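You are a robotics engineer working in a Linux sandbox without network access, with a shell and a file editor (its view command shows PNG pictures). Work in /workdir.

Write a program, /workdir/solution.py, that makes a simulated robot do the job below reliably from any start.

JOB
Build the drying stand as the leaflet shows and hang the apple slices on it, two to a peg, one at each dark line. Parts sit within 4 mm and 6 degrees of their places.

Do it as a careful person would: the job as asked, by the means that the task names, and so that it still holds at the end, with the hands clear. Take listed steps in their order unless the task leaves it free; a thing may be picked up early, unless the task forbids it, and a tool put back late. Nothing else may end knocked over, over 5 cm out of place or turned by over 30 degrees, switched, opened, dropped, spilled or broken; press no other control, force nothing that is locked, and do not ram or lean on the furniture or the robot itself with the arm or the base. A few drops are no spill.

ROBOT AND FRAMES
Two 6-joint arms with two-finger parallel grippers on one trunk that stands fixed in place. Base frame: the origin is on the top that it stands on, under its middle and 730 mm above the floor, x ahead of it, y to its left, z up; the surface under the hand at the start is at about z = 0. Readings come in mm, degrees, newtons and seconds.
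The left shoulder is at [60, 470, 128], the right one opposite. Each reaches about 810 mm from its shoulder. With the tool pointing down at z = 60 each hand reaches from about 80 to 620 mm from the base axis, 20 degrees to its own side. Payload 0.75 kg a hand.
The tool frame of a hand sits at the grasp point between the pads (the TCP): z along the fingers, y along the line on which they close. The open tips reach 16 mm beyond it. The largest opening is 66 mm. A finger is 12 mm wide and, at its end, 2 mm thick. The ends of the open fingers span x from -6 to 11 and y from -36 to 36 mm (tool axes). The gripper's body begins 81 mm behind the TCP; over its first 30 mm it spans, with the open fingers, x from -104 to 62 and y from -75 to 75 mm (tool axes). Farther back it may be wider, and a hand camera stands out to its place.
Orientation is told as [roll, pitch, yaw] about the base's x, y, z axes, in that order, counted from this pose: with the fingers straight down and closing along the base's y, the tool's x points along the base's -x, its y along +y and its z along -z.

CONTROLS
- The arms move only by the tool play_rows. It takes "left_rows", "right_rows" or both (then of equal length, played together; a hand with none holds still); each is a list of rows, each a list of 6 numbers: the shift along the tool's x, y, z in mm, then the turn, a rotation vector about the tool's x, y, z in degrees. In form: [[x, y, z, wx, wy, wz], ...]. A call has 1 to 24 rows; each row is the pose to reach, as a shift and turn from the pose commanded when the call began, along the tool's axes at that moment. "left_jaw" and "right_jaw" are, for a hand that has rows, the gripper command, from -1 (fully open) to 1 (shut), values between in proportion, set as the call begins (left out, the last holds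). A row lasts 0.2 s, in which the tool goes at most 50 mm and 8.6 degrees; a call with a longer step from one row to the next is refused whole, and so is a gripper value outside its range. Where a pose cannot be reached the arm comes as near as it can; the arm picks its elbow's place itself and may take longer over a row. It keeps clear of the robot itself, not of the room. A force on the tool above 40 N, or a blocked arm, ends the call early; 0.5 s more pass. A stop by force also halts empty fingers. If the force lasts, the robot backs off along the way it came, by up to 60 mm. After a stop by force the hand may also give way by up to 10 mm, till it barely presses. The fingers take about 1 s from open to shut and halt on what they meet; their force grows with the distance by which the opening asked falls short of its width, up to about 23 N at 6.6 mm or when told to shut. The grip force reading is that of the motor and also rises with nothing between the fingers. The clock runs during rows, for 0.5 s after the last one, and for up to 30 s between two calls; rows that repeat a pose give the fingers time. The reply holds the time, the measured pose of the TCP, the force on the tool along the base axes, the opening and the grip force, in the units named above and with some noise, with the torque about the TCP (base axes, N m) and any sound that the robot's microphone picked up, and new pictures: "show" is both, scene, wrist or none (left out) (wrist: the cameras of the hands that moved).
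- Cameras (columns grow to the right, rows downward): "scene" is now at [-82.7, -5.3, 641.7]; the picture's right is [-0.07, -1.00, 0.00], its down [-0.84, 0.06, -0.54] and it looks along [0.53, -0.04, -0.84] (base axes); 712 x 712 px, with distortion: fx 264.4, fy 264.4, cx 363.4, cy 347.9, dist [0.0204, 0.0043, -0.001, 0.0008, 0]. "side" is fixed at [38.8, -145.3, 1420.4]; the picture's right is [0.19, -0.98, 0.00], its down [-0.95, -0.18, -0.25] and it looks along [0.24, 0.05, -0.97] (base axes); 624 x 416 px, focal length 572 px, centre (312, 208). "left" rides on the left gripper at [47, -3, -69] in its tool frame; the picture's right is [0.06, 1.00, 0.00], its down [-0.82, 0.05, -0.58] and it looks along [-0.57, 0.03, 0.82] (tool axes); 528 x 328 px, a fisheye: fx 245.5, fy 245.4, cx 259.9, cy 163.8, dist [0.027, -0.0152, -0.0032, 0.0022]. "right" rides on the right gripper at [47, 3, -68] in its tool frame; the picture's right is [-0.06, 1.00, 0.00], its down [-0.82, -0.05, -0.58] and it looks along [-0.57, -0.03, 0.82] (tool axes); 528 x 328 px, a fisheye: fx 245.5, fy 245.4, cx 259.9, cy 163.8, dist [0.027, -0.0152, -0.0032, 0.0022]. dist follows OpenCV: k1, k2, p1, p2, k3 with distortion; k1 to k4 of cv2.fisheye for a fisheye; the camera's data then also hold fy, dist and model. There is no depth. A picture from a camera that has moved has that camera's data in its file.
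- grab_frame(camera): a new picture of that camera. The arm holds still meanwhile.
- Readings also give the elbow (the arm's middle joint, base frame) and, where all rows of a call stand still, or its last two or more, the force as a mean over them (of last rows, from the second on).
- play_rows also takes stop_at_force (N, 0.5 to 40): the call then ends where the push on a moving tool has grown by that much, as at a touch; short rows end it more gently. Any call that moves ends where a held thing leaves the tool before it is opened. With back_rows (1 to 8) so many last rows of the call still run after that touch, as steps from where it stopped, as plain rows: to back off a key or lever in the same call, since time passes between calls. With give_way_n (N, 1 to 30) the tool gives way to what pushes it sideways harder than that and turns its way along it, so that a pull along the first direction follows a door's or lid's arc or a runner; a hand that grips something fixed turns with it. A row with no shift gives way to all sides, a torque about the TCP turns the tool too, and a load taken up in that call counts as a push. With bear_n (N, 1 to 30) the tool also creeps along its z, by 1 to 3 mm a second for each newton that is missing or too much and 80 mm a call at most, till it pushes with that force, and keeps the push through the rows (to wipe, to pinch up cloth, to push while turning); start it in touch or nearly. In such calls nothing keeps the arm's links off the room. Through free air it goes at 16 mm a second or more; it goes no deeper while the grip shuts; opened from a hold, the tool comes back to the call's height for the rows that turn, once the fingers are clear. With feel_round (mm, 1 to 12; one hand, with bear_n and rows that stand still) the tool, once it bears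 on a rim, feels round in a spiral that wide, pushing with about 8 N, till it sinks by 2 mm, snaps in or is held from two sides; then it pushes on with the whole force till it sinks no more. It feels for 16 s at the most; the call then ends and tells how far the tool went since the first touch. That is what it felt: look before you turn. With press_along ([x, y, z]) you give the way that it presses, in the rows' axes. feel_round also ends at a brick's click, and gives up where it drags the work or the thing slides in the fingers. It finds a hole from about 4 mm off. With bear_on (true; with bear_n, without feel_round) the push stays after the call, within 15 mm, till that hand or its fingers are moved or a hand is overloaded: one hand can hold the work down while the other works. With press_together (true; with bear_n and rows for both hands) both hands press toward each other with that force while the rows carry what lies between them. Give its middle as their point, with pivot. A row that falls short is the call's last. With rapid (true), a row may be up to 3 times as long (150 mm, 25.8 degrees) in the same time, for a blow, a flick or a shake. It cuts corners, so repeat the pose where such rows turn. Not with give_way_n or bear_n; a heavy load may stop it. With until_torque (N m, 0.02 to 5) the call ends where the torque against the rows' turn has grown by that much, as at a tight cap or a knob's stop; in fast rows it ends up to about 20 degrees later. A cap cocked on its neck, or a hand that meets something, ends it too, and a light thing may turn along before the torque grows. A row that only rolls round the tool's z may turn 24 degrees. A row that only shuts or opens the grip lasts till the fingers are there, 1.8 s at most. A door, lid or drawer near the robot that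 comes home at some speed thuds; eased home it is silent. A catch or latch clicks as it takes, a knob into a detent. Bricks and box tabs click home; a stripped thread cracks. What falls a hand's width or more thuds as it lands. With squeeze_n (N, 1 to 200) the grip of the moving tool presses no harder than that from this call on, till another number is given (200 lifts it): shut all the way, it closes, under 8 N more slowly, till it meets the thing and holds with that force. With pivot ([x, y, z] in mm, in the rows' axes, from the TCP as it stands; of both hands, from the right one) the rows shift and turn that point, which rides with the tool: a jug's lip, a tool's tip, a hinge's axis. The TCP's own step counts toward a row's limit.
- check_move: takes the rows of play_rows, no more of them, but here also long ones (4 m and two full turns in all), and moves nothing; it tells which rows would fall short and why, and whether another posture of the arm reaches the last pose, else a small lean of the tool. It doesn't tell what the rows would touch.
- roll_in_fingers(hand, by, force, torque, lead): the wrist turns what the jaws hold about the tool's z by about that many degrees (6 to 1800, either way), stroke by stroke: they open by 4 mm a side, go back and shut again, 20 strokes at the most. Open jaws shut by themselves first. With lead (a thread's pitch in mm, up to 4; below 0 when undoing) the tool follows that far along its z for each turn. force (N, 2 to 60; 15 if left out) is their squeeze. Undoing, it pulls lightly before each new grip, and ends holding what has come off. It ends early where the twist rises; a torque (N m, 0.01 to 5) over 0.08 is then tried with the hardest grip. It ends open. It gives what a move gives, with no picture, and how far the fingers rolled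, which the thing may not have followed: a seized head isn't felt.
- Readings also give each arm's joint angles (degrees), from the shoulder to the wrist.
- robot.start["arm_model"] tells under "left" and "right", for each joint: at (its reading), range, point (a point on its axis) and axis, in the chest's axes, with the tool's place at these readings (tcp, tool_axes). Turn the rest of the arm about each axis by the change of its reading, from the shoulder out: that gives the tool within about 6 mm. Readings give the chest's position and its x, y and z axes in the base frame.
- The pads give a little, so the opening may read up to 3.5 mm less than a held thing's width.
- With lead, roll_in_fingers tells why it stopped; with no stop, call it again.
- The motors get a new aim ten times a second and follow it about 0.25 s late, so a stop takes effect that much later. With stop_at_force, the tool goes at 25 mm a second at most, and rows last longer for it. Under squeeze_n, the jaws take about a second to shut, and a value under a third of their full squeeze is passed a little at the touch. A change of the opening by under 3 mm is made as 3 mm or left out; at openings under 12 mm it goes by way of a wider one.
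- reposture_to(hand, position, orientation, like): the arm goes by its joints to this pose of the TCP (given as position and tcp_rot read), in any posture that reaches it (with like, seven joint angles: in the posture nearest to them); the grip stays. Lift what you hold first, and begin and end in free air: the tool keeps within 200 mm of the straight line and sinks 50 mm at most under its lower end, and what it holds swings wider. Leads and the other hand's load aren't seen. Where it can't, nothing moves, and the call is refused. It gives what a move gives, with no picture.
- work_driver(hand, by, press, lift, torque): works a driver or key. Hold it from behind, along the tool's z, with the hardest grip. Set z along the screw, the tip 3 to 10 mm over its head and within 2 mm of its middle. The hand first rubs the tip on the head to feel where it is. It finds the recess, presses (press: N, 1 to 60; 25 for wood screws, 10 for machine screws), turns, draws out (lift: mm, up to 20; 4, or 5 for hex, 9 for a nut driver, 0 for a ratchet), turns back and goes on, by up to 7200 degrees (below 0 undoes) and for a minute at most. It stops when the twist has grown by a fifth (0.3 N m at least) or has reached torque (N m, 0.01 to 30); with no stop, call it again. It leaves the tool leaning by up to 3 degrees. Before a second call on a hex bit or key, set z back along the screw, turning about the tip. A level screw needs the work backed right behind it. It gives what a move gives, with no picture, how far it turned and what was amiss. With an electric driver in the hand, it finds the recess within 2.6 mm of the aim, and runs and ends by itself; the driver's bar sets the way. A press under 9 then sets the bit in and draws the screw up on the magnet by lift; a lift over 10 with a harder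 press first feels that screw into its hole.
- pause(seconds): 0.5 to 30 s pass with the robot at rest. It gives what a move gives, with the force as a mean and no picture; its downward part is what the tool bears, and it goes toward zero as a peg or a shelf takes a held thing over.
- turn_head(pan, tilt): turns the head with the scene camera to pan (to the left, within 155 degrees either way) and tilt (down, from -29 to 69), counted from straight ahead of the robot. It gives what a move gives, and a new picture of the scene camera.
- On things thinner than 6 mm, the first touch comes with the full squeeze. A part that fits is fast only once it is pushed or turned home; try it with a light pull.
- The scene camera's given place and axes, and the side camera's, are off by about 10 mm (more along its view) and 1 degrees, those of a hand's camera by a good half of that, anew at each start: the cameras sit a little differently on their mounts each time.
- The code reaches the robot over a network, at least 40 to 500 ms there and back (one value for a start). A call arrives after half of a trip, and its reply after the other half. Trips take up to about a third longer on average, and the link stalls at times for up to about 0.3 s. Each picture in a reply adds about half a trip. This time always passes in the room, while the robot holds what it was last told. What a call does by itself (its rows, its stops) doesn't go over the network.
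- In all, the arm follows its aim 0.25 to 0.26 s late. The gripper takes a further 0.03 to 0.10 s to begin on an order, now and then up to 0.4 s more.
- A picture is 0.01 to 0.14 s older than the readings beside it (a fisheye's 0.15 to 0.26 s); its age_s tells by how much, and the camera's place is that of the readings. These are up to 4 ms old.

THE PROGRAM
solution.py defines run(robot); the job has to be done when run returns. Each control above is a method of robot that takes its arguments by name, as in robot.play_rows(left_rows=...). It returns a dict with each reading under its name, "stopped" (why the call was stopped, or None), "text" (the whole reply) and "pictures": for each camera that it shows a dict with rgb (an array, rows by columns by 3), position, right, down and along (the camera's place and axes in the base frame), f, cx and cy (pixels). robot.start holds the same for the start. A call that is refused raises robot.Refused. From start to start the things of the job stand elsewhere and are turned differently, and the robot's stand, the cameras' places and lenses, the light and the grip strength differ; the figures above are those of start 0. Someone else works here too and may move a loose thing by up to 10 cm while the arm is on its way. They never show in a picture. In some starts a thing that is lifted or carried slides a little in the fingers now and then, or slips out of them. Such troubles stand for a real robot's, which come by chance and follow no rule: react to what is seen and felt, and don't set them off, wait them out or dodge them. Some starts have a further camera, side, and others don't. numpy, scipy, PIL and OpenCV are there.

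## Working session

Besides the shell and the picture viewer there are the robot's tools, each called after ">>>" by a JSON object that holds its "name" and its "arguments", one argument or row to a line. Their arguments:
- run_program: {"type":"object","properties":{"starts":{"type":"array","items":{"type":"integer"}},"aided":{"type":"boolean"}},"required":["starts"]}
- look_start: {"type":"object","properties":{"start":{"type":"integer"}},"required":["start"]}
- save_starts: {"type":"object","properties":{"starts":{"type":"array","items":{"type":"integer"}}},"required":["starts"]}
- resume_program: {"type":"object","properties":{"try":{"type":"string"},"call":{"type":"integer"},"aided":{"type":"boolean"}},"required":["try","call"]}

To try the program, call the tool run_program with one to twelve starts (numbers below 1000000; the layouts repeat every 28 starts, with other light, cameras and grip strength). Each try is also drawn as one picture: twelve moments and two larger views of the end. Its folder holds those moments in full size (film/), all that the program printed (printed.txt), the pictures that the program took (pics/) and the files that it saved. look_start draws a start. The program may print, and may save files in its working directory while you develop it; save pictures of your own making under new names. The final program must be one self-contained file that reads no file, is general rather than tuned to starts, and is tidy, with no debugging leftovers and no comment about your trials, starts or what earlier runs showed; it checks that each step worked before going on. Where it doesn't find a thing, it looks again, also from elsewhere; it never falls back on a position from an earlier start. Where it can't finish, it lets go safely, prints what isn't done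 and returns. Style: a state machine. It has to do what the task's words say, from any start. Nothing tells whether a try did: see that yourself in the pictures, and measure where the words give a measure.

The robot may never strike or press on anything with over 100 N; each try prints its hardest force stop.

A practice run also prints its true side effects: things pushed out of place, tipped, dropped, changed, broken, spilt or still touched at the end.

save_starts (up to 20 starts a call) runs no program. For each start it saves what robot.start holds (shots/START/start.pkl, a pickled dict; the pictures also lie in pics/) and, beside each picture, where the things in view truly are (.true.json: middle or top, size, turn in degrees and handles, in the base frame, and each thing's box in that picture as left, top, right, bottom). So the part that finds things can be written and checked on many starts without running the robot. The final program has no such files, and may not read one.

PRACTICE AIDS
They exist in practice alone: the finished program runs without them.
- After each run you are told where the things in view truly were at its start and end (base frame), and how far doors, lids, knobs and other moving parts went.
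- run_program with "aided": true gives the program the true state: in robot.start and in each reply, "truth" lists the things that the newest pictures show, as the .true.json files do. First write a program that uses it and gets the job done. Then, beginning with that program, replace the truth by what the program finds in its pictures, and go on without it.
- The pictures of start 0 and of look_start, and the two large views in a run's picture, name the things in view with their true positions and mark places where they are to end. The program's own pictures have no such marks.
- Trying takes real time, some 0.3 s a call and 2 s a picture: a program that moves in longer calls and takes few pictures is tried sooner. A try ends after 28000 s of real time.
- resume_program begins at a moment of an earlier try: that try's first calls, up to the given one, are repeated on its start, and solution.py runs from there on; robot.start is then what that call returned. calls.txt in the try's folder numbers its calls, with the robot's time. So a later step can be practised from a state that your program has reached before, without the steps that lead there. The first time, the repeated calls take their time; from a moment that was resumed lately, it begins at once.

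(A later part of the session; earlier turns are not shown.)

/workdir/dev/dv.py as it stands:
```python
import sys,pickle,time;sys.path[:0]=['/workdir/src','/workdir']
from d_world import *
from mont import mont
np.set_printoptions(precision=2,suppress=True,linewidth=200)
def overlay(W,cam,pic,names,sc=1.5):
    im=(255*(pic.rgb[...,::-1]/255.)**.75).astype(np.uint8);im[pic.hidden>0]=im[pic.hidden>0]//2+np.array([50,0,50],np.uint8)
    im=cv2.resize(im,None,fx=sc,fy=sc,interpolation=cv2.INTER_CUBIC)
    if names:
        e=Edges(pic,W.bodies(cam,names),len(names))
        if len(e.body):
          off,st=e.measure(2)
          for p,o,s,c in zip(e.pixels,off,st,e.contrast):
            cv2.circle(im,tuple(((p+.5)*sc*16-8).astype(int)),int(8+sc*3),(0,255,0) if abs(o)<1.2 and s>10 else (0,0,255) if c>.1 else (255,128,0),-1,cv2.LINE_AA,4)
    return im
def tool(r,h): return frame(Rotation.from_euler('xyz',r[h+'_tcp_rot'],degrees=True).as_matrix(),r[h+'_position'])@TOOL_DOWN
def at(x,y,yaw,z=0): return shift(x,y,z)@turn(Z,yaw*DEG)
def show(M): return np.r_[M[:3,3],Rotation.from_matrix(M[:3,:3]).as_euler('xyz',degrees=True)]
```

>>> {"name": "run_program", "arguments": {
  "starts": [112,88,89,90,91,92,93,94,95,96,97,98]
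}}

```text
start 112: the program ran to its end; ended at 12 s after 6 calls; force stops 0; side effects: none; picture: runs/030_start112/film.png
truly, at the start (base frame, mm): drying stand foot middle [497.0, -120.0, 29.0], turned 180.0 degrees; forked mast middle [362.0, 287.0, 73.0], turned 162.0 degrees; cross bar middle [190.0, -94.0, 15.0], turned 88.0 degrees; drying peg middle [334.0, 147.0, 27.0], turned -101.0 degrees; cored apple slice middle [424.0, -364.0, 38.0], turned -103.0 degrees; cored apple slice middle [406.0, -442.0, 38.0], turned -103.0 degrees; drying peg middle [326.0, 104.0, 27.0], turned -101.0 degrees; cored apple slice middle [467.0, -374.0, 38.0], turned -103.0 degrees; cored apple slice middle [449.0, -451.0, 38.0], turned -103.0 degrees; drying peg middle [318.0, 65.0, 27.0], turned -101.0 degrees; cored apple slice middle [510.0, -383.0, 38.0], turned -103.0 degrees; cored apple slice middle [492.0, -461.0, 38.0], turned -103.0 degrees; drying peg middle [310.0, 24.0, 27.0], turned -101.0 degrees; cored apple slice middle [553.0, -393.0, 38.0], turned -103.0 degrees; cored apple slice middle [535.0, -471.0, 38.0], turned -103.0 degrees; peg rest middle [312.0, 86.0, 14.0], turned -101.0 degrees
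truly, at the end (base frame, mm): drying stand foot middle [497.0, -120.0, 29.0], turned 180.0 degrees; forked mast middle [362.0, 287.0, 73.0], turned 162.0 degrees; cross bar middle [190.0, -94.0, 15.0], turned 88.0 degrees; drying peg middle [334.0, 147.0, 27.0], turned -101.0 degrees; cored apple slice middle [424.0, -364.0, 38.0], turned -103.0 degrees; cored apple slice middle [406.0, -442.0, 38.0], turned -103.0 degrees; drying peg middle [326.0, 104.0, 27.0], turned -101.0 degrees; cored apple slice middle [467.0, -374.0, 38.0], turned -103.0 degrees; cored apple slice middle [449.0, -451.0, 38.0], turned -103.0 degrees; drying peg middle [318.0, 65.0, 27.0], turned -101.0 degrees; cored apple slice middle [510.0, -383.0, 38.0], turned -103.0 degrees; cored apple slice middle [492.0, -461.0, 38.0], turned -103.0 degrees; drying peg middle [310.0, 24.0, 27.0], turned -101.0 degrees; cored apple slice middle [553.0, -393.0, 38.0], turned -103.0 degrees; cored apple slice middle [535.0, -471.0, 38.0], turned -103.0 degrees; slice rack middle [479.0, -417.0, 12.0], turned -103.0 degrees
name) for name in names]
            ~~~~^^^^^^
  File "/workdir/src/d_world.py", line 104, in pose
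    known[name] = pose(self.parent[name]) @ self.seat[name] if name in self.seat else self.pose(name)
                  ~~~~~~~~~~~~~~~~~~~~~~~~^~~~~~~~~~~~~~~~~
ValueError: matmul: Input operand 1 does not have enough dimensions (has 0, gufunc core with signature (n?,k),(k,m?)->(n?,m?) requires 1)

undone ['socket', 'fork', 'hole 1', 'inner line of peg 1', 'outer line of peg 1', 'hole 2', 'inner line of peg 2', 'outer line of peg 2', 'hole 3', 'inner line of peg 3', 'outer line of peg 3', 'hole 4', 'inner line of peg 4', 'outer line of peg 4'] end SURVEY 0 calls 6 real 10

start 88: the program ran to its end; ended at 1669 s after 730 calls; force stops 0; side effects: none; picture: runs/030_start88/film.png
truly, at the start (base frame, mm): drying stand foot middle [467.0, -132.0, 29.0], turned -2.0 degrees; forked mast middle [226.0, 223.0, 73.0], turned -19.0 degrees; cross bar middle [159.0, -98.0, 15.0], turned 71.0 degrees; drying peg middle [321.0, 165.0, 27.0], turned -86.0 degrees; cored apple slice middle [358.0, -296.0, 38.0], turned -94.0 degrees; cored apple slice middle [353.0, -376.0, 38.0], turned -94.0 degrees; drying peg middle [323.0, 122.0, 27.0], turned -86.0 degrees; cored apple slice middle [402.0, -299.0, 38.0], turned -94.0 degrees; cored apple slice middle [397.0, -379.0, 38.0], turned -94.0 degrees; drying peg middle [326.0, 81.0, 27.0], turned -86.0 degrees; cored apple slice middle [446.0, -302.0, 38.0], turned -94.0 degrees; cored apple slice middle [441.0, -382.0, 38.0], turned -94.0 degrees; drying peg middle [329.0, 39.0, 27.0], turned -86.0 degrees; cored apple slice middle [490.0, -305.0, 38.0], turned -94.0 degrees; cored apple slice middle [485.0, -385.0, 38.0], turned -94.0 degrees; peg rest middle [315.0, 101.0, 14.0], turned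 -86.0 degrees
truly, at the end (base frame, mm): drying stand foot middle [556.0, -130.0, 29.0], turned -5.0 degrees; forked mast middle [560.0, -76.0, 97.0], turned 175.0 degrees; cross bar middle [560.0, -78.0, 155.0], turned -5.0 degrees; drying peg middle [432.0, -126.0, 148.0], turned -8.0 degrees; cored apple slice middle [679.0, -141.0, 142.0], turned 169.0 degrees; cored apple slice middle [510.0, -123.0, 143.0], turned 172.0 degrees; drying peg middle [508.0, -131.0, 148.0], turned -11.0 degrees; cored apple slice middle [603.0, -129.0, 143.0], turned -22.0 degrees; cored apple slice middle [433.0, -118.0, 142.0], turned -9.0 degrees; drying peg middle [602.0, -139.0, 148.0], turned -13.0 degrees; cored apple slice middle [674.0, -183.0, 137.0], turned -13.0 degrees; cored apple slice middle [504.0, -169.0, 138.0], turned 173.0 degrees; drying peg middle [679.0, -147.0, 148.0], turned -16.0 degrees; cored apple slice middle [600.0, -176.0, 138.0], turned 175.0 degrees; cored apple slice middle [432.0, -162.0, 137.0], turned -10.0 degrees; slice rack middle [420.0, -341.0, 12.0], turned -94.0 degrees
undone [] end DONE 14 calls 730 real 1830

start 89: the program ran to its end; ended at 1299 s after 562 calls; force stops 0; side effects: none; picture: runs/030_start89/film.png
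truly, at the start (base frame, mm): drying stand foot middle [413.0, -188.0, 29.0], turned -179.0 degrees; forked mast middle [309.0, 42.0, 73.0], turned -89.0 degrees; cross bar middle [175.0, -134.0, 15.0], turned -75.0 degrees; drying peg middle [312.0, 245.0, 27.0], turned -55.0 degrees; cored apple slice middle [237.0, -429.0, 38.0], turned -53.0 degrees; cored apple slice middle [285.0, -494.0, 38.0], turned -53.0 degrees; drying peg middle [336.0, 209.0, 27.0], turned -55.0 degrees; cored apple slice middle [273.0, -403.0, 38.0], turned -53.0 degrees; cored apple slice middle [320.0, -467.0, 38.0], turned -53.0 degrees; drying peg middle [360.0, 176.0, 27.0], turned -55.0 degrees; cored apple slice middle [308.0, -377.0, 38.0], turned -53.0 degrees; cored apple slice middle [356.0, -441.0, 38.0], turned -53.0 degrees; drying peg middle [383.0, 142.0, 27.0], turned -55.0 degrees; cored apple slice middle [343.0, -350.0, 38.0], turned -53.0 degrees; cored apple slice middle [391.0, -414.0, 38.0], turned -53.0 degrees; peg rest middle [340.0, 187.0, 14.0], turned -55.0 degrees
truly, at the end (base frame, mm): drying stand foot middle [413.0, -188.0, 29.0], turned -179.0 degrees; forked mast middle [413.0, -241.0, 97.0], turned -179.0 degrees; cross bar middle [413.0, -239.0, 155.0], turned 1.0 degrees; drying peg middle [288.0, -184.0, 148.0], turned -179.0 degrees; cored apple slice middle [366.0, -192.0, 143.0], turned 177.0 degrees; cored apple slice middle [289.0, -192.0, 143.0], turned 6.0 degrees; drying peg middle [365.0, -183.0, 148.0], turned -146.0 degrees; cored apple slice middle [536.0, -189.0, 143.0], turned 26.0 degrees; cored apple slice middle [458.0, -191.0, 143.0], turned -178.0 degrees; drying peg middle [458.0, -182.0, 148.0], turned -179.0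 degrees; cored apple slice middle [362.0, -146.0, 138.0], turned 5.0 degrees; cored apple slice middle [534.0, -144.0, 138.0], turned 10.0 degrees; drying peg middle [536.0, -180.0, 148.0], turned -173.0 degrees; cored apple slice middle [289.0, -147.0, 138.0], turned -179.0 degrees; cored apple slice middle [458.0, -145.0, 138.0], turned -178.0 degrees; slice rack middle [312.0, -423.0, 12.0], turned -54.0 degrees
undone [] end DONE 14 calls 562 real 1506

start 90: the program ran to its end; ended at 1254 s after 589 calls; force stops 0; side effects: none; picture: runs/030_start90/film.png
truly, at the start (base frame, mm): drying stand foot middle [444.0, -126.0, 29.0], turned -84.0 degrees; forked mast middle [198.0, -37.0, 73.0], turned 137.0 degrees; cross bar middle [276.0, -271.0, 15.0], turned 85.0 degrees; drying peg middle [424.0, 249.0, 27.0], turned -105.0 degrees; cored apple slice middle [441.0, -377.0, 38.0], turned -100.0 degrees; cored apple slice middle [428.0, -456.0, 38.0], turned -100.0 degrees; drying peg middle [412.0, 206.0, 27.0], turned -105.0 degrees; cored apple slice middle [485.0, -384.0, 38.0], turned -100.0 degrees; cored apple slice middle [471.0, -463.0, 38.0], turned -100.0 degrees; drying peg middle [402.0, 167.0, 27.0], turned -105.0 degrees; cored apple slice middle [528.0, -392.0, 38.0], turned -100.0 degrees; cored apple slice middle [515.0, -470.0, 38.0], turned -100.0 degrees; drying peg middle [391.0, 127.0, 27.0], turned -105.0 degrees; cored apple slice middle [572.0, -399.0, 38.0], turned -100.0 degrees; cored apple slice middle [558.0, -478.0, 38.0], turned -100.0 degrees; peg rest middle [398.0, 190.0, 14.0], turned -105.0 degrees
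truly, at the end (base frame, mm): drying stand foot middle [444.0, -126.0, 29.0], turned -84.0 degrees; forked mast middle [497.0, -121.0, 97.0], turned 96.0 degrees; cross bar middle [496.0, -121.0, 155.0], turned -84.0 degrees; drying peg middle [451.0, -250.0, 148.0], turned 90.0 degrees; cored apple slice middle [438.0, -1.0, 143.0], turned 116.0 degrees; cored apple slice middle [453.0, -171.0, 143.0], turned -86.0 degrees; drying peg middle [443.0, -171.0, 148.0], turned 94.0 degrees; cored apple slice middle [444.0, -82.0, 143.0], turned 103.0 degrees; cored apple slice middle [461.0, -250.0, 143.0], turned 96.0 degrees; drying peg middle [435.0, -82.0, 148.0], turned -94.0 degrees; cored apple slice middle [391.0, -7.0, 138.0], turned -82.0 degrees; cored apple slice middle [407.0, -174.0, 138.0], turned -86.0 degrees; drying peg middle [427.0, -3.0, 148.0], turned -88.0 degrees; cored apple slice middle [398.0, -85.0, 138.0], turned -86.0 degrees; cored apple slice middle [414.0, -252.0, 138.0], turned -88.0 degrees; slice rack middle [498.0, -427.0, 12.0], turned -100.0 degrees
undone [] end DONE 14 calls 589 real 1403

start 91: the program ran to its end; ended at 1233 s after 539 calls; force stops 0; side effects: none; picture: runs/030_start91/film.png
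truly, at the start (base frame, mm): drying stand foot middle [392.0, -165.0, 29.0], turned 166.0 degrees; forked mast middle [260.0, 261.0, 73.0], turned 73.0 degrees; cross bar middle [138.0, -165.0, 15.0], turned -90.0 degrees; drying peg middle [424.0, 145.0, 27.0], turned -113.0 degrees; cored apple slice middle [419.0, -387.0, 38.0], turned -79.0 degrees; cored apple slice middle [434.0, -466.0, 38.0], turned -79.0 degrees; drying peg middle [407.0, 105.0, 27.0], turned -113.0 degrees; cored apple slice middle [462.0, -379.0, 38.0], turned -79.0 degrees; cored apple slice middle [477.0, -457.0, 38.0], turned -79.0 degrees; drying peg middle [391.0, 68.0, 27.0], turned -113.0 degrees; cored apple slice middle [505.0, -371.0, 38.0], turned -79.0 degrees; cored apple slice middle [520.0, -449.0, 38.0], turned -79.0 degrees; drying peg middle [374.0, 29.0, 27.0], turned -113.0 degrees; cored apple slice middle [548.0, -362.0, 38.0], turned -79.0 degrees; cored apple slice middle [563.0, -441.0, 38.0], turned -79.0 degrees; peg rest middle [389.0, 90.0, 14.0], turned -113.0 degrees
truly, at the end (base frame, mm): drying stand foot middle [392.0, -165.0, 29.0], turned 166.0 degrees; forked mast middle [378.0, -217.0, 97.0], turned 166.0 degrees; cross bar middle [379.0, -215.0, 155.0], turned 166.0 degrees; drying peg middle [271.0, -129.0, 148.0], turned 165.0 degrees; cored apple slice middle [347.0, -157.0, 143.0], turned -9.0 degrees; cored apple slice middle [511.0, -199.0, 143.0], turned 7.0 degrees; drying peg middle [350.0, -149.0, 148.0], turned 166.0 degrees; cored apple slice middle [269.0, -138.0, 143.0], turned -10.0 degrees; cored apple slice middle [434.0, -180.0, 143.0], turned 0.0 degrees; drying peg middle [436.0, -171.0, 148.0], turned 161.0 degrees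; cored apple slice middle [360.0, -114.0, 138.0], turned 166.0 degrees; cored apple slice middle [518.0, -154.0, 138.0], turned -4.0 degrees; drying peg middle [512.0, -189.0, 148.0], turned 167.0 degrees; cored apple slice middle [280.0, -95.0, 138.0], turned 167.0 degrees; cored apple slice middle [445.0, -135.0, 138.0], turned -4.0 degrees; slice rack middle [490.0, -414.0, 12.0], turned -79.0 degrees
undone [] end DONE 14 calls 539 real 1412

start 92: the program ran to its end; ended at 1100 s after 551 calls; force stops 0; side effects: none; picture: runs/030_start92/film.png
truly, at the start (base frame, mm): drying stand foot middle [533.0, -207.0, 29.0], turned -167.0 degrees; forked mast middle [202.0, -94.0, 73.0], turned 135.0 degrees; cross bar middle [298.0, -125.0, 15.0], turned -93.0 degrees; drying peg middle [397.0, 257.0, 27.0], turned -94.0 degrees; cored apple slice middle [260.0, -440.0, 38.0], turned -73.0 degrees; cored apple slice middle [284.0, -517.0, 38.0], turned -73.0 degrees; drying peg middle [394.0, 213.0, 27.0], turned -94.0 degrees; cored apple slice middle [302.0, -427.0, 38.0], turned -73.0 degrees; cored apple slice middle [326.0, -504.0, 38.0], turned -73.0 degrees; drying peg middle [391.0, 173.0, 27.0], turned -94.0 degrees; cored apple slice middle [344.0, -415.0, 38.0], turned -73.0 degrees; cored apple slice middle [368.0, -491.0, 38.0], turned -73.0 degrees; drying peg middle [388.0, 131.0, 27.0], turned -94.0 degrees; cored apple slice middle [387.0, -402.0, 38.0], turned -73.0 degrees; cored apple slice middle [410.0, -478.0, 38.0], turned -73.0 degrees; peg rest middle [383.0, 194.0, 14.0], turned -94.0 degrees
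truly, at the end (base frame, mm): drying stand foot middle [533.0, -207.0, 29.0], turned -167.0 degrees; forked mast middle [545.0, -259.0, 97.0], turned 13.0 degrees; cross bar middle [544.0, -258.0, 155.0], turned -167.0 degrees; drying peg middle [410.0, -230.0, 148.0], turned 14.0 degrees; cored apple slice middle [487.0, -220.0, 143.0], turned 38.0 degrees; cored apple slice middle [654.0, -183.0, 143.0], turned 37.0 degrees; drying peg middle [486.0, -212.0, 148.0], turned 19.0 degrees; cored apple slice middle [413.0, -237.0, 143.0], turned 19.0 degrees; cored apple slice middle [575.0, -201.0, 143.0], turned 21.0 degrees; drying peg middle [574.0, -192.0, 148.0], turned -166.0 degrees; cored apple slice middle [478.0, -176.0, 138.0], turned 22.0 degrees; cored apple slice middle [645.0, -139.0, 138.0], turned 28.0 degrees; drying peg middle [652.0, -174.0, 148.0], turned -165.0 degrees; cored apple slice middle [403.0, -195.0, 138.0], turned 19.0 degrees; cored apple slice middle [566.0, -158.0, 138.0], turned 33.0 degrees; slice rack middle [333.0, -460.0, 12.0], turned -73.0 degrees
undone [] end DONE 14 calls 551 real 1381

start 93: the program ran to its end; ended at 4546 s after 1547 calls; force stops 1, the hardest at 66 N; side effects: none; picture: runs/030_start93/film.png
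truly, at the start (base frame, mm): drying stand foot middle [455.0, -136.0, 29.0], turned -95.0 degrees; forked mast middle [277.0, 116.0, 73.0], turned -81.0 degrees; cross bar middle [151.0, -53.0, 15.0], turned -85.0 degrees; drying peg middle [491.0, 211.0, 27.0], turned -107.0 degrees; cored apple slice middle [458.0, -399.0, 38.0], turned -115.0 degrees; cored apple slice middle [425.0, -471.0, 38.0], turned -115.0 degrees; drying peg middle [478.0, 170.0, 27.0], turned -107.0 degrees; cored apple slice middle [498.0, -417.0, 38.0], turned -115.0 degrees; cored apple slice middle [465.0, -490.0, 38.0], turned -115.0 degrees; drying peg middle [466.0, 131.0, 27.0], turned -107.0 degrees; cored apple slice middle [538.0, -435.0, 38.0], turned -115.0 degrees; cored apple slice middle [505.0, -508.0, 38.0], turned -115.0 degrees; drying peg middle [454.0, 91.0, 27.0], turned -107.0 degrees; cored apple slice middle [578.0, -454.0, 38.0], turned -115.0 degrees; cored apple slice middle [545.0, -526.0, 38.0], turned -115.0 degrees; peg rest middle [463.0, 154.0, 14.0], turned -107.0 degrees
truly, at the end (base frame, mm): drying stand foot middle [341.0, -69.0, 29.0], turned 12.0 degrees; forked mast middle [330.0, -15.0, 97.0], turned 12.0 degrees; cross bar middle [330.0, -15.0, 154.0], turned 12.0 degrees; drying peg middle [297.0, -80.0, 152.0], turned -169.0 degrees; cored apple slice middle [416.0, -454.0, 39.0], turned -95.0 degrees; cored apple slice middle [409.0, -533.0, 39.0], turned -95.0 degrees; drying peg middle [388.0, -74.0, 30.0], turned -167.0 degrees; cored apple slice middle [460.0, -458.0, 39.0], turned -95.0 degrees; cored apple slice middle [453.0, -537.0, 39.0], turned -95.0 degrees; drying peg middle [217.0, -97.0, 152.0], turned 7.0 degrees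; cored apple slice middle [503.0, -461.0, 39.0], turned -95.0 degrees; cored apple slice middle [497.0, -541.0, 39.0], turned -95.0 degrees; drying peg middle [78.0, 65.0, 6.0], turned 47.0 degrees; cored apple slice middle [547.0, -465.0, 39.0], turned -94.0 degrees; cored apple slice middle [541.0, -544.0, 39.0], turned -95.0 degrees; slice rack middle [478.0, -499.0, 12.0], turned -94.0 degrees
undone ['hole 3', 'hole 4', 'inner line of peg 3', 'inner line of peg 1', 'inner line of peg 4', 'inner line of peg 2', 'outer line of peg 3', 'outer line of peg 1', 'outer line of peg 4', 'outer line of peg 2'] end DONE 4 calls 1547 real 4311

start 94: the program ran to its end; ended at 1882 s after 788 calls; force stops 0; side effects: none; picture: runs/030_start94/film.png
truly, at the start (base frame, mm): drying stand foot middle [441.0, -90.0, 29.0], turned -94.0 degrees; forked mast middle [305.0, 167.0, 73.0], turned 2.0 degrees; cross bar middle [222.0, -65.0, 15.0], turned 98.0 degrees; drying peg middle [445.0, 311.0, 27.0], turned -101.0 degrees; cored apple slice middle [348.0, -372.0, 38.0], turned -99.0 degrees; cored apple slice middle [336.0, -451.0, 38.0], turned -99.0 degrees; drying peg middle [437.0, 269.0, 27.0], turned -101.0 degrees; cored apple slice middle [392.0, -379.0, 38.0], turned -99.0 degrees; cored apple slice middle [380.0, -458.0, 38.0], turned -99.0 degrees; drying peg middle [430.0, 229.0, 27.0], turned -101.0 degrees; cored apple slice middle [435.0, -385.0, 38.0], turned -99.0 degrees; cored apple slice middle [424.0, -464.0, 38.0], turned -99.0 degrees; drying peg middle [422.0, 188.0, 27.0], turned -101.0 degrees; cored apple slice middle [479.0, -392.0, 38.0], turned -99.0 degrees; cored apple slice middle [467.0, -471.0, 38.0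], turned -99.0 degrees; peg rest middle [424.0, 251.0, 14.0], turned -101.0 degrees
truly, at the end (base frame, mm): drying stand foot middle [441.0, -90.0, 29.0], turned -94.0 degrees; forked mast middle [494.0, -94.0, 97.0], turned 86.0 degrees; cross bar middle [493.0, -94.0, 155.0], turned 86.0 degrees; drying peg middle [428.0, -215.0, 148.0], turned 82.0 degrees; cored apple slice middle [452.0, 34.0, 143.0], turned -92.0 degrees; cored apple slice middle [442.0, -133.0, 143.0], turned -94.0 degrees; drying peg middle [433.0, -134.0, 148.0], turned 84.0 degrees; cored apple slice middle [448.0, -45.0, 143.0], turned 93.0 degrees; cored apple slice middle [437.0, -214.0, 143.0], turned 88.0 degrees; drying peg middle [438.0, -46.0, 148.0], turned -98.0 degrees; cored apple slice middle [408.0, 39.0, 138.0], turned -93.0 degrees; cored apple slice middle [397.0, -130.0, 138.0], turned -97.0 degrees; drying peg middle [444.0, 36.0, 148.0], turned -99.0 degrees; cored apple slice middle [401.0, -42.0, 138.0], turned -92.0 degrees; cored apple slice middle [391.0, -213.0, 138.0], turned 88.0 degrees; slice rack middle [407.0, -421.0, 12.0], turned -98.0 degrees
undone [] end DONE 14 calls 788 real 1926

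start 95: the program ran to its end; ended at 1097 s after 538 calls; force stops 0; side effects: none; picture: runs/030_start95/film.png
truly, at the start (base frame, mm): drying stand foot middle [423.0, -174.0, 29.0], turned 179.0 degrees; forked mast middle [172.0, 107.0, 73.0], turned -65.0 degrees; cross bar middle [112.0, -122.0, 15.0], turned -87.0 degrees; drying peg middle [325.0, 192.0, 27.0], turned -89.0 degrees; cored apple slice middle [214.0, -331.0, 38.0], turned -90.0 degrees; cored apple slice middle [215.0, -411.0, 38.0], turned -90.0 degrees; drying peg middle [326.0, 148.0, 27.0], turned -89.0 degrees; cored apple slice middle [258.0, -331.0, 38.0], turned -90.0 degrees; cored apple slice middle [259.0, -411.0, 38.0], turned -90.0 degrees; drying peg middle [327.0, 108.0, 27.0], turned -89.0 degrees; cored apple slice middle [302.0, -330.0, 38.0], turned -90.0 degrees; cored apple slice middle [303.0, -410.0, 38.0], turned -90.0 degrees; drying peg middle [328.0, 66.0, 27.0], turned -89.0 degrees; cored apple slice middle [346.0, -330.0, 38.0], turned -90.0 degrees; cored apple slice middle [347.0, -410.0, 38.0], turned -90.0 degrees; peg rest middle [317.0, 128.0, 14.0], turned -89.0 degrees
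truly, at the end (base frame, mm): drying stand foot middle [423.0, -174.0, 29.0], turned 179.0 degrees; forked mast middle [421.0, -228.0, 97.0], turned 179.0 degrees; cross bar middle [421.0, -226.0, 155.0], turned -1.0 degrees; drying peg middle [299.0, -166.0, 148.0], turned 177.0 degrees; cored apple slice middle [297.0, -176.0, 143.0], turned 180.0 degrees; cored apple slice middle [379.0, -177.0, 143.0], turned -4.0 degrees; drying peg middle [379.0, -168.0, 148.0], turned -178.0 degrees; cored apple slice middle [466.0, -181.0, 143.0], turned -180.0 degrees; cored apple slice middle [546.0, -180.0, 143.0], turned 2.0 degrees; drying peg middle [468.0, -170.0, 148.0], turned 180.0 degrees; cored apple slice middle [547.0, -135.0, 138.0], turned 20.0 degrees; cored apple slice middle [380.0, -131.0, 138.0], turned 179.0 degrees; drying peg middle [546.0, -172.0, 148.0], turned 179.0 degrees; cored apple slice middle [468.0, -133.0, 138.0], turned 5.0 degrees; cored apple slice middle [301.0, -128.0, 138.0], turned 179.0 degrees; slice rack middle [281.0, -370.0, 12.0], turned -90.0 degrees
undone [] end DONE 14 calls 538 real 1347

start 96: the program ran to its end; ended at 1278 s after 592 calls; force stops 0; side effects: none; picture: runs/030_start96/film.png
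truly, at the start (base frame, mm): drying stand foot middle [315.0, -176.0, 29.0], turned -88.0 degrees; forked mast middle [129.0, -4.0, 73.0], turned 40.0 degrees; cross bar middle [46.0, -124.0, 15.0], turned -164.0 degrees; drying peg middle [366.0, 171.0, 27.0], turned -96.0 degrees; cored apple slice middle [232.0, -400.0, 38.0], turned -105.0 degrees; cored apple slice middle [212.0, -477.0, 38.0], turned -105.0 degrees; drying peg middle [361.0, 127.0, 27.0], turned -96.0 degrees; cored apple slice middle [275.0, -411.0, 38.0], turned -105.0 degrees; cored apple slice middle [254.0, -488.0, 38.0], turned -105.0 degrees; drying peg middle [357.0, 87.0, 27.0], turned -96.0 degrees; cored apple slice middle [317.0, -423.0, 38.0], turned -105.0 degrees; cored apple slice middle [296.0, -500.0, 38.0], turned -105.0 degrees; drying peg middle [353.0, 45.0, 27.0], turned -96.0 degrees; cored apple slice middle [360.0, -434.0, 38.0], turned -105.0 degrees; cored apple slice middle [339.0, -511.0, 38.0], turned -105.0 degrees; peg rest middle [349.0, 108.0, 14.0], turned -96.0 degrees
truly, at the end (base frame, mm): drying stand foot middle [315.0, -176.0, 29.0], turned -88.0 degrees; forked mast middle [368.0, -174.0, 97.0], turned -88.0 degrees; cross bar middle [366.0, -174.0, 155.0], turned -88.0 degrees; drying peg middle [314.0, -303.0, 148.0], turned 93.0 degrees; cored apple slice middle [315.0, -53.0, 143.0], turned 97.0 degrees; cored apple slice middle [320.0, -223.0, 143.0], turned 92.0 degrees; drying peg middle [311.0, -223.0, 148.0], turned -91.0 degrees; cored apple slice middle [315.0, -132.0, 143.0], turned 95.0 degrees; cored apple slice middle [323.0, -303.0, 143.0], turned 92.0 degrees; drying peg middle [307.0, -132.0, 148.0], turned -92.0 degrees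; cored apple slice middle [268.0, -57.0, 138.0], turned 95.0 degrees; cored apple slice middle [274.0, -226.0, 138.0], turned 87.0 degrees; drying peg middle [304.0, -53.0, 148.0], turned -87.0 degrees; cored apple slice middle [270.0, -134.0, 138.0], turned 94.0 degrees; cored apple slice middle [277.0, -305.0, 138.0], turned -88.0 degrees; slice rack middle [286.0, -456.0, 12.0], turned -105.0 degrees
undone [] end DONE 14 calls 592 real 1544

start 97: the program ran to its end; ended at 1206 s after 584 calls; force stops 0; side effects: none; picture: runs/030_start97/film.png
truly, at the start (base frame, mm): drying stand foot middle [353.0, -129.0, 29.0], turned 86.0 degrees; forked mast middle [253.0, 102.0, 73.0], turned 168.0 degrees; cross bar middle [111.0, 2.0, 15.0], turned 99.0 degrees; drying peg middle [427.0, 217.0, 27.0], turned -105.0 degrees; cored apple slice middle [283.0, -485.0, 38.0], turned -58.0 degrees; cored apple slice middle [326.0, -552.0, 38.0], turned -58.0 degrees; drying peg middle [416.0, 175.0, 27.0], turned -105.0 degrees; cored apple slice middle [320.0, -461.0, 38.0], turned -58.0 degrees; cored apple slice middle [363.0, -528.0, 38.0], turned -58.0 degrees; drying peg middle [405.0, 136.0, 27.0], turned -105.0 degrees; cored apple slice middle [358.0, -437.0, 38.0], turned -58.0 degrees; cored apple slice middle [400.0, -505.0, 38.0], turned -58.0 degrees; drying peg middle [394.0, 96.0, 27.0], turned -105.0 degrees; cored apple slice middle [395.0, -414.0, 38.0], turned -58.0 degrees; cored apple slice middle [438.0, -481.0, 38.0], turned -58.0 degrees; peg rest middle [401.0, 159.0, 14.0], turned -105.0 degrees
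truly, at the end (base frame, mm): drying stand foot middle [353.0, -129.0, 29.0], turned 86.0 degrees; forked mast middle [300.0, -126.0, 97.0], turned 86.0 degrees; cross bar middle [302.0, -126.0, 155.0], turned 86.0 degrees; drying peg middle [349.0, -256.0, 148.0], turned -100.0 degrees; cored apple slice middle [343.0, -174.0, 143.0], turned 79.0 degrees; cored apple slice middle [339.0, -256.0, 143.0], turned 82.0 degrees; drying peg middle [355.0, -176.0, 148.0], turned -96.0 degrees; cored apple slice middle [358.0, -4.0, 143.0], turned -99.0 degrees; cored apple slice middle [392.0, -180.0, 138.0], turned 82.0 degrees; drying peg middle [362.0, -87.0, 148.0], turned 85.0 degrees; cored apple slice middle [351.0, -86.0, 143.0], turned -95.0 degrees; cored apple slice middle [384.0, -261.0, 138.0], turned -95.0 degrees; drying peg middle [368.0, -5.0, 148.0], turned 88.0 degrees; cored apple slice middle [404.0, -7.0, 138.0], turned -99.0 degrees; cored apple slice middle [396.0, -91.0, 138.0], turned 78.0 degrees; slice rack middle [360.0, -483.0, 12.0], turned -58.0 degrees
undone [] end DONE 14 calls 584 real 1453

start 98: the program ran to its end; ended at 1434 s after 611 calls; force stops 0; side effects: none; picture: runs/030_start98/film.png
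truly, at the start (base frame, mm): drying stand foot middle [397.0, -158.0, 29.0], turned 104.0 degrees; forked mast middle [170.0, 111.0, 73.0], turned 3.0 degrees; cross bar middle [208.0, -209.0, 15.0], turned -102.0 degrees; drying peg middle [395.0, 203.0, 27.0], turned -75.0 degrees; cored apple slice middle [401.0, -396.0, 38.0], turned -88.0 degrees; cored apple slice middle [403.0, -476.0, 38.0], turned -88.0 degrees; drying peg middle [406.0, 160.0, 27.0], turned -75.0 degrees; cored apple slice middle [445.0, -395.0, 38.0], turned -88.0 degrees; cored apple slice middle [447.0, -475.0, 38.0], turned -88.0 degrees; drying peg middle [416.0, 121.0, 27.0], turned -75.0 degrees; cored apple slice middle [489.0, -393.0, 38.0], turned -88.0 degrees; cored apple slice middle [491.0, -473.0, 38.0], turned -88.0 degrees; drying peg middle [427.0, 81.0, 27.0], turned -75.0 degrees; cored apple slice middle [533.0, -392.0, 38.0], turned -88.0 degrees; cored apple slice middle [535.0, -472.0, 38.0], turned -88.0 degrees; peg rest middle [401.0, 138.0, 14.0], turned -75.0 degrees
truly, at the end (base frame, mm): drying stand foot middle [390.0, -164.0, 29.0], turned 101.0 degrees; forked mast middle [338.0, -174.0, 97.0], turned -79.0 degrees; cross bar middle [339.0, -174.0, 155.0], turned 101.0 degrees; drying peg middle [421.0, -285.0, 148.0], turned 134.0 degrees; cored apple slice middle [364.0, -42.0, 143.0], turned 91.0 degrees; cored apple slice middle [395.0, -210.0, 143.0], turned 93.0 degrees; drying peg middle [405.0, -209.0, 148.0], turned 130.0 degrees; cored apple slice middle [375.0, -123.0, 144.0], turned -81.0 degrees; cored apple slice middle [410.0, -286.0, 143.0], turned 95.0 degrees; drying peg middle [387.0, -120.0, 148.0], turned 104.0 degrees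; cored apple slice middle [407.0, -32.0, 138.0], turned 82.0 degrees; cored apple slice middle [440.0, -204.0, 138.0], turned -82.0 degrees; drying peg middle [371.0, -40.0, 148.0], turned 111.0 degrees; cored apple slice middle [423.0, -115.0, 138.0], turned 93.0 degrees; cored apple slice middle [456.0, -278.0, 138.0], turned 97.0 degrees; slice rack middle [466.0, -434.0, 12.0], turned -89.0 degrees
undone [] end DONE 14 calls 611 real 1636
```

```bash
cd /workdir
cat runs/030_start112/log.txt | tail -30; ls runs/030_start112/pics; python dev/sm.py 030_start93 | cut -c1-260 | head -70
```

```text
   m1 c0 r right:0.99
   m2 c0 l left:0.96
      c2 r moved 338.8 miss 0.76 mm 0.37 deg [-0.09 -0.14 -0.03  0.1  -0.03  0.25] [-1 -1  1  0  1 -1]
      c4 l moved 273.1 miss 1.53 mm 0.24 deg [ 0.14 -0.01 -0.29 -0.1   0.2  -0.1 ] [ 1 -1  1  0  1  1]
== c5 t11 real8 SURVEY None None None
Traceback (most recent call last):
  File "/workdir/dev/hook.py", line 64, in run
    job.step()
    ~~~~~~~~^^
  File "/workdir/src/i_job.py", line 68, in step
    self.state = getattr(self, self.state.name.lower())()
                 ~~~~~~~~~~~~~~~~~~~~~~~~~~~~~~~~~~~~~~^^
  File "/workdir/src/i_job.py", line 325, in survey
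    search.blank(world, [name for name in world.things() if self.root(name) not in astray + self.lost])
    ~~~~~~~~~~~~^^^^^^^^^^^^^^^^^^^^^^^^^^^^^^^^^^^^^^^^^^^^^^^^^^^^^^^^^^^^^^^^^^^^^^^^^^^^^^^^^^^^^^^
  File "/workdir/src/e_search.py", line 88, in blank
    self.open &= ~self.covered(world, names)
                  ~~~~~~~~~~~~^^^^^^^^^^^^^^
  File "/workdir/src/e_search.py", line 81, in covered
    for name, pose in zip(names, world.poses(names)):
                                 ~~~~~~~~~~~^^^^^^^
  File "/workdir/src/d_world.py", line 107, in poses
    return [pose(name) for name in names]
            ~~~~^^^^^^
  File "/workdir/src/d_world.py", line 104, in pose
    known[name] = pose(self.parent[name]) @ self.seat[name] if name in self.seat else self.pose(name)
                  ~~~~~~~~~~~~~~~~~~~~~~~~^~~~~~~~~~~~~~~~~
ValueError: matmul: Input operand 1 does not have enough dimensions (has 0, gufunc core with signature (n?,k),(k,m?)->(n?,m?) requires 1)

undone ['socket', 'fork', 'hole 1', 'inner line of peg 1', 'outer line of peg 1', 'hole 2', 'inner line of peg 2', 'outer line of peg 2', 'hole 3', 'inner line of peg 3', 'outer line of peg 3', 'hole 4', 'inner line of peg 4', 'outer line of peg 4']
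000_left.json
000_left.png
000_right.json
000_right.png
000_scene.json
000_scene.png
000_side.json
000_side.png
006_scene.json
006_scene.png
007_scene.json
007_scene.png
# 030_start93

c22 s R lp30,23,p11,p-1, [-0. 0.2 -1.2 0.1 -0.3 0.1]
c57 f R lp16,p2,p0, [-0.1 -0.3 -0.2 0.4 -0. 0. ]
c93 h1 L lp20,18,p12,p4,p1, [-0.2 -0.5 0. 0.5 -0. -0.5]
c132 h2 L lp22, WITHDRAW41, lp16,p9,p3,p0, [ 0. -0.5 0. 1.2 -0. -0.5]
c177 h3 L>R lp17,p9,p4,p0, [-0.1 -0.4 0. 1.7 -0. 0.6]
c231 h4 L>R lp18,p12,p4,p0, [-0.1 -0.3 0. 1.5 -0. -1.1] INSPECT CHECK [ 0.1 -8.8 -0.1 2.6 -0. 1.4] [ -0. -10.6 0.1 0.8 -0. 1.1] [ 0.4 -0.5 -0. -1.4 -0. -1.6]
c303 ADJUST h1 10,p7,6,p1,p
   !! Trouble in PUSH: the bar is not where it should be <m231 c323 r p3:0.93>
    RECOVER WITHDRAW1, l
   !! Trouble in LINE_UP: the bar is not where it should be <m246 c335 r p3:0.30>
    RECOVER PUT_DOWN
   !! Trouble in PUT_DOWN: the right arm was stopped: stopped in row 24 (right hand): the force on the tool passed its limit at 66 N (the readings are from 
    RECOVER SEEK
c384 h1 
   !! Trouble in PICK: no hand can bring a peg to the hole 1
    RECOVER SEEK
c413 h1 
   !! Trouble in PICK: no hand can bring a peg to the hole 1
    RECOVER SEEK
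c427 h1 R>L>R
   !! Trouble in BRING: the bar is not where it should be <m939 c482 r p3:0.78>
    RECOVER PUT_DOWN SEEK
c510 h1 R>L
   !! Trouble in BRING: the bar is not where it should be <m1062 c546 l p3:0.90>
    RECOVERL
   !! Trouble in BRING: the bar is not where it should be <m1072 c559 l p3:0.95>
    RECOVERL
   !! Trouble in BRING: the bar is not where it should be <m1080 c571 l p3:0.97>
    RECOVER PUT_DOWN CHECK unseen<m1084 c597 r foot:0.27 mast:0.00 bar:0.00 p0:0.00 p2:0.00> unseen<m1087 c599 r foot:0.45 mast:0.00 bar:0.03 p0:0.00 p1:0.00 p2> unseen<m1090 c601 r foot:0.39 mast:0.00 bar:0.00 p0:0.00 p1:0.00 p2> SEEK SEEK SEEK SEEK
   !! Trouble in SEEK: the peg1 is nowhere to be seen
    RECOVER SEEK
   !! Trouble in SEEK: the peg1 is nowhere to be seen
    RECOVER SEEK
   !! Trouble in SEEK: the peg1 is nowhere to be seen
    RECOVER SEEK SEEK SEEK
c857 f R l
   !! Trouble in LINE_UP: the mast is not where it should be <m3525 c876 r bar:0.98>
    RECOVERR l
   !! Trouble in LINE_UP: the right arm can't reach there
    RECOVERR>L lp
   !! Trouble in PUSH: the mast is not where it should be <m3567 c938 l bar:0.62>
    RECOVER WITHDRAW unseen<m3574 c946 l bar:0.00> CHECK unseen<m3581 c950 r bar:0.02> unseen<m3588 c952 r bar:0.00> unseen<m3595 c954 r bar:0.00> SEEK
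c962 f L>R>L
   !! Trouble in BRING: the mast is not where it should be <m3665 c1022 l bar:0.81>
    RECOVERL
   !! Trouble in BRING: the mast is not where it should be <m3674 c1033 l bar:0.96>
    RECOVERL
   !! Trouble in BRING: the mast is not where it should be <m3682 c1045 l bar:0.88>
    RECOVER PUT_DOWN CHECK unseen<m3690 c1062 r mast:0.01> [ 0.2 -0.5 0.2 6.8 -1.8 0. ] unseen<m3704 c1066 r mast:0.01>
c1066 ADJUST s 
   !! Trouble in ADJUST: the mast is not where it should be <m3707 c1069 r foot:0.20 mast:0.00>
    RECOVER CHECK unseen<m3718 c1077 r mast:0.00> [-0.2 -0.7 0.2 6.9 -0.9 -0.4] unseen<m3732 c1081 r mast:0.00>
c1081 ADJUST s 
   !! Trouble in ADJUST: the mast is not where it should be <m3735 c1084 r foot:0.19 mast:0.00>
    RECOVER CHECK unseen<m3746 c1092 r mast:0.01> [ 0.1 -0.3 0.1 6.7 -0.1 -0.4] unseen<m3760 c1096 r mast:0.00>
c1096 ADJUST s 
   !! Trouble in ADJUST: the mast is not where it should be <m3763 c1099 r foot:0.21 mast:0.00>
    RECOVER CHECK unseen<m3774 c1107 r mast:0.00> unseen<m3781 c1109 r mast:0.01> unseen<m3788 c1111 r mast:0.01> SEEK SEEK
c1137 s R
   !! Trouble in BRING: the foot is not where it should be <m4090 c1152 r mast:0.94>
    RECOVERR lp31,22,p10,p-1, [ 0.1 -0. -0.9 0.1 0.8 0.1]
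c1183 f L>R lp18,p7,p-1, [-0.1 0.2 -0. -0.5 -0.2 0.1]
c1239 h1 
   !! Trouble in PICK: the peg1 is not where it should be <m4140 c1245 l p1:0.00>
    RECOVER SEEK
c1269 h1 R lp22,22, WITHDRAW39, lp22,22, WITHDRAW42, lp16,p10,p2,p0, [ 0.1 -0.7 -0. 1. 0. -0.9]
c1336 h2 L>R lp20,15,p9,p4,p0, [ 0.3 -0.4 -0. 1.8 -0. -0.2]
c1395 h3 
```

View /workdir/runs/030_start93/film.png

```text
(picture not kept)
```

```bash
cd /workdir; awk '/^== c2[89][0-9] .*INSPECT/{p=1} p{print} /== c384/{exit}' runs/030_start93/log.txt | cut -c1-175 | head -150
```

```text
== c291 t657 real730 INSPECT peg0 inner line of peg 3 None
      c293 r moved 211.4 miss 2.38 mm 0.23 deg [ 0.12  0.08 -0.56  0.22  0.49 -0.16] [ 1  1 -1 -1  1 -1]
   m193 c294 r foot:0.91 mast:0.86 bar:0.96 p0:0.92 p1:0.93 p2:0.89 p3:0.61
      c296 r moved 83.6 miss 3.42 mm 0.17 deg [-0.22 -0.37 -0.01  0.11  0.18 -0.22] [-1 -1 -1  1  1  1]
   m194 c297 r foot:0.89 mast:0.95 bar:0.87 p0:0.85 p1:0.85 p2:0.90 p3:0.74
== c297 t673 real740 CHOOSE peg0 inner line of peg 3 None
== c297 t673 real740 CHECK peg0 inner line of peg 3 None
      c298 r moved 161.6 miss 5.19 mm 0.49 deg [ 0.16  0.1   0.67 -0.18 -0.33  0.08] [ 1  1  1 -1 -1 -1]
   m195 c299 r foot:1.00 bar:0.86 p2:0.91 p3:0.60
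   m196 c299 r foot:1.00 bar:0.91 p2:0.91 p3:0.64
   m197 c299 r foot:1.00 bar:0.89 p2:0.91 p3:0.62
   m198 c299 r p3:0.63
   m199 c299 r p3:0.89
   m200 c299 r p3:0.88
   m201 c299 r p3:0.65
seated [ 0.1 -8.8 -0.1  2.6 -0.   1.4]
      c300 r moved 82.4 miss 0.43 mm 0.57 deg [-0.13 -0.4   0.53  0.2  -0.65  0.21] [ 1  1 -1 -1  1 -1]
   m202 c301 r foot:0.99 mast:0.91 bar:0.81 p2:0.88 p3:0.57
   m203 c301 r foot:0.98 mast:0.92 bar:0.81 p2:0.89 p3:0.57
   m204 c301 r foot:0.98 mast:0.92 bar:0.84 p2:0.90 p3:0.56
   m205 c301 r p3:0.56
   m206 c301 r p3:0.91
   m207 c301 r p3:0.92
   m208 c301 r p3:0.85
seated [ -0.  -10.6   0.1   0.8  -0.    1.1]
      c302 r moved 61.2 miss 3.55 mm 0.25 deg [ 0.18  0.5  -0.25 -0.29 -0.08  0.16] [-1 -1  1  1 -1 -1]
   m209 c303 r foot:0.95 mast:0.90 bar:0.82 p2:0.86 p3:0.60
   m210 c303 r foot:0.95 mast:0.89 bar:0.83 p2:0.85 p3:0.62
   m211 c303 r foot:0.95 mast:0.90 bar:0.82 p2:0.85 p3:0.65
   m212 c303 r p3:0.62
   m213 c303 r p3:0.83
   m214 c303 r p3:0.83
   m215 c303 r p3:0.42
seated [ 0.4 -0.5 -0.  -1.4 -0.  -1.6]
== c303 t689 real755 ADJUST peg3 hole 1 None
      c305 r moved 53.3 miss 4.02 mm 0.25 deg [ 0.06 -0.1  -0.52  0.16  0.35 -0.19] [ 1  1 -1 -1 -1  1]
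   m216 c306 r foot:0.95 mast:0.85 bar:0.85 p2:0.86 p3:0.95
      c307 r moved 39.5 miss 0.43 mm 0.15 deg [-0.01 -0.17  0.33 -0.09 -0.29  0.11] [-1  1 -1 -1 -1  1]
   m217 c308 r foot:0.97 bar:0.90 p2:0.93 p3:0.97
      c309 r moved 18.0 miss 2.19 mm 0.57 deg [-0.1   0.05  0.02  0.07  0.35  0.25] [-1  1 -1 -1 -1  0]
      c310 r moved 8.0 miss 1.50 mm 0.25 deg [ 0.09  0.08  0.1  -0.21  0.11  0.16] [-1  1 -1 -1 -1 -1]
   m218 c314 r foot:0.88 bar:0.87 p2:0.98
   m219 c314 r p3:0.98
     [ 0.  -9.6  1.2  3.6 -0.3  1.4] [-1.3, -1.7, 0.3]
== c314 t710 real774 PUSH peg3 hole 1 right
push [ 0.  -9.6  1.2  3.6 -0.3  1.4]
   m220 c316 r foot:0.90 bar:0.86 p2:0.98
   m221 c316 r p3:0.98
     [-0.5 -7.4  0.3  0.1 -0.2  2.1] [-5.5, -7.2, -1.4]
   m222 c319 r foot:0.91 bar:0.81 p2:0.93
   m223 c319 r p3:0.98
     [-0.2 -6.3  0.4 -0.1  0.6  2.2] [5.7, 9.3, 1.3]
== c319 t724 real794 PUSH peg3 hole 1 right
push [-0.2 -6.3  0.4 -0.1  0.6  2.2]
   m224 c321 r foot:0.65 bar:0.55 p2:0.64
   m225 c321 r foot:0.65 bar:0.18 p2:0.47
   m226 c321 r foot:0.66 bar:0.58 p2:0.43
   m227 c321 r p3:0.96
     [-0.4 -1.2  0.7  0.8 -0.1  1.6] [-5.8, -7.4, -0.2]
== c321 t728 real800 PUSH peg3 hole 1 right
push [-0.4 -1.2  0.7  0.8 -0.1  1.6]
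   m228 c323 r foot:0.71 bar:0.31 p2:0.62
   m229 c323 r foot:0.70 bar:0.09 p2:0.61
   m230 c323 r foot:0.71 bar:0.05 p2:0.01
   m231 c323 r p3:0.93
Trouble in PUSH: the bar is not where it should be
== c323 t732 real807 RECOVER peg3 hole 1 right
== c327 t740 real816 WITHDRAW peg3 hole 1 right
   m232 c330 r foot:0.00 bar:0.02 p2:0.03
   m233 c330 r foot:0.65 bar:0.01 p2:0.61
   m234 c330 r foot:0.60 bar:0.69 p2:0.92
   m235 c330 r p3:0.12
   m236 c330 r p3:0.96
     [ 0.3 -1.4 -0.1 -2.4 -2.1 -2.2] [11.5, 9.7, 0.9]
== c330 t746 real828 LINE_UP peg3 hole 1 right
      c331 r moved 25.2 miss 11.72 mm 0.91 deg [-1.05  0.34 -0.7  -0.52 -0.18 -0.73] [ 1 -1  1 -1 -1  1]
   m237 c332 r foot:0.01 bar:0.01 p2:0.08
   m238 c332 r foot:0.01 bar:0.00 p2:0.00
   m239 c332 r foot:0.98 bar:0.67 p2:0.23
   m240 c332 r p3:0.94
   m241 c335 r foot:0.13 bar:0.01 p2:0.00
   m242 c335 r foot:0.13 mast:0.02 bar:0.00 p2:0.00
   m243 c335 r foot:0.99 bar:0.13 p2:0.96
   m244 c335 r p3:0.61
   m245 c335 r p3:0.62
   m246 c335 r p3:0.30
Trouble in LINE_UP: the bar is not where it should be
== c335 t756 real849 RECOVER peg3 hole 1 right
      c342 r moved 478.3 miss 8.26 mm 1.81 deg [0.94 0.58 0.87 0.31 0.25 0.58] [-1 -1  1  1  1  1]
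   m247 c343 r p3:0.00
   m248 c343 r p3:0.00
   m249 c343 r p3:0.01
== c343 t777 real896 PUT_DOWN peg3 hole 1 right
Trouble in PUT_DOWN: the right arm was stopped: stopped in row 24 (right hand): the force on the tool passed its limit at 66 N (the readings are from after the stop); the comm
== c344 t783 real907 RECOVER peg3 hole 1 right
      c351 r moved 470.0 miss 9.97 mm 1.32 deg [-0.22 -0.46 -1.59  0.36  0.8  -0.24] [-1 -1 -1 -1  1 -1]
== c352 t800 real924 SURVEY peg3 hole 1 None
   m250 c353 s foot:0.03 mast:0.04 bar:0.02 p0:0.00 p1:0.03 p2:0.01
   m251 c353 s rack:0.16 s0:0.09 s1:0.11 s2:0.20 s3:0.14 s4:0.01 s5:0.01 s6:0.12 s7:0.08
   m252 c353 s rest:0.16
   m253 c353 s foot:0.83 mast:0.10 bar:0.04 p0:0.06 p1:0.32 p2:0.02
   m254 c353 s rack:1.00 s0:0.52 s1:0.72 s2:0.69 s3:0.66 s4:0.69 s5:0.76 s6:0.80 s7:0.72
   m255 c353 s rest:0.86
== c353 t800 real928 CHOOSE peg3 hole 1 None
== c353 t800 real928 SEEK peg3 hole 1 None
      c356 r moved 467.9 miss 6.21 mm 0.62 deg [ 0.41  0.86 -0.31 -0.14  0.03  0.28] [ 1  1 -1  0 -1  1]
   m256 c357 r rest:0.64
   m257 c357 r rest:0.78
   m258 c357 r rest:0.65
   m259 c357 r rack:0.93 s0:0.64 s1:0.84 s2:0.78 s3:0.75 s4:0.68 s5:0.75 s6:0.74 s7:0.90
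   m260 c357 r foot:0.82 bar:0.02 p0:0.04 p1:0.00 p2:0.03
      c358 r moved 80.3 miss 4.01 mm 0.65 deg [-0.35 -0.81  0.82 -0.23 -0.52 -0.02] [-1 -1  1  0 -1 -1]
   m261 c359 r rest:0.64
   m262 c359 r rest:0.67
   m263 c359 r rest:0.64
   m264 c359 r rack:0.53 s5:1.00 s6:0.86 s7:0.88
   m265 c359 r rack:0.84 s5:1.00 s6:0.85 s7:0.89
   m266 c359 r foot:0.78 mast:0.03 bar:0.10 p0:0.04 p1:0.02 p2:0.14
      c361 r moved 127.9 miss 1.77 mm 0.47 deg [ 0.12 -0.04  0.34 -0.11 -0.32 -0.42] [-1  1  1  1 -1 -1]
   m267 c362 r 
   m268 c362 r 
   m269 c362 r foot:0.93 mast:0.04 bar:0.01 p0:0.02 p1:0.05 p2:0.03
   m270 c362 m p3:0.26
   m271 c362 m p3:0.02
   m272 c362 m 
   m273 c362 m p3:0.26
   m274 c362 m p3:0.02
   m275 c362 m 
   m276 c362 m p3:0.22
   m277 c362 m p3:0.01
   m278 c362 m 
   m279 c362 m p3:0.22
   m280 c362 m p3:0.01
   m281 c362 m 
   m282 c362 m p3:0.00
   m283 c362 m p3:0.48
   m284 c362 m 
   m285 c362 m p3:0.01
   m286 c362 m p3:0.48
   m287 c362 m 
   m288 c362 m p3:0.23
   m289 c362 m p3:0.03
   m290 c362 m 
   m291 c362 m p3:0.23
   m292 c362 m p3:0.36
   m293 c362 m 
   m294 c362 m p3:0.38
   m295 c362 m p3:0.10
   m296 c362 m 
   m297 c362 m p3:0.42
```

```bash
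cd /workdir/dev; sed -n '/== c93 /,/== c132 /p' ../runs/030_start93/log.txt | cut -c1-150 | tail -22; python lk.py 030_start93 1.2 3 217 219 223 227 231 234 239 243 247r
```

```text
   m115 c122 l p3:0.96
     [ -0.6 -18.3   0.8   0.3   0.5   1.2] [-3.9, 7.2, -0.6]
== c122 t309 real369 PUSH peg3 hole 1 left
push [ -0.6 -18.3   0.8   0.3   0.5   1.2]
   m116 c124 l foot:0.95 mast:0.97 bar:0.89
   m117 c124 l p3:0.96
     [ -0.5 -12.3   0.7   0.2   1.9   0.3] [-1.4, 1.5, 1.3]
== c124 t313 real375 PUSH peg3 hole 1 left
push [ -0.5 -12.3   0.7   0.2   1.9   0.3]
   m118 c126 l foot:0.99 mast:0.96 bar:0.84
   m119 c126 l p3:0.95
     [-0.2 -4.   0.7  0.   0.3 -0.8] [2.6, -5.9, 0.9]
== c126 t318 real382 PUSH peg3 hole 1 left
push [-0.2 -4.   0.7  0.   0.3 -0.8]
   m120 c128 l foot:0.99 mast:0.91 bar:0.86
   m121 c128 l p3:0.94
     [-0.4 -0.6  0.8  0.6 -0.4  0.3] [-6.0, 6.8, 0.0]
== c128 t322 real388 RELEASE peg3 hole 1 left
      c131 l moved 57.6 miss 3.44 mm 0.45 deg [ 0.15 -0.07  0.8   0.53 -0.79 -0.16] [-1 -1  1  1  1 -1]
   m122 c132 l foot:1.00 mast:0.96 bar:0.91 p3:0.89
seated [-0.2 -0.5  0.   0.5 -0.  -0.5]
== c132 t330 real395 CHOOSE peg3 hole 1 None
```

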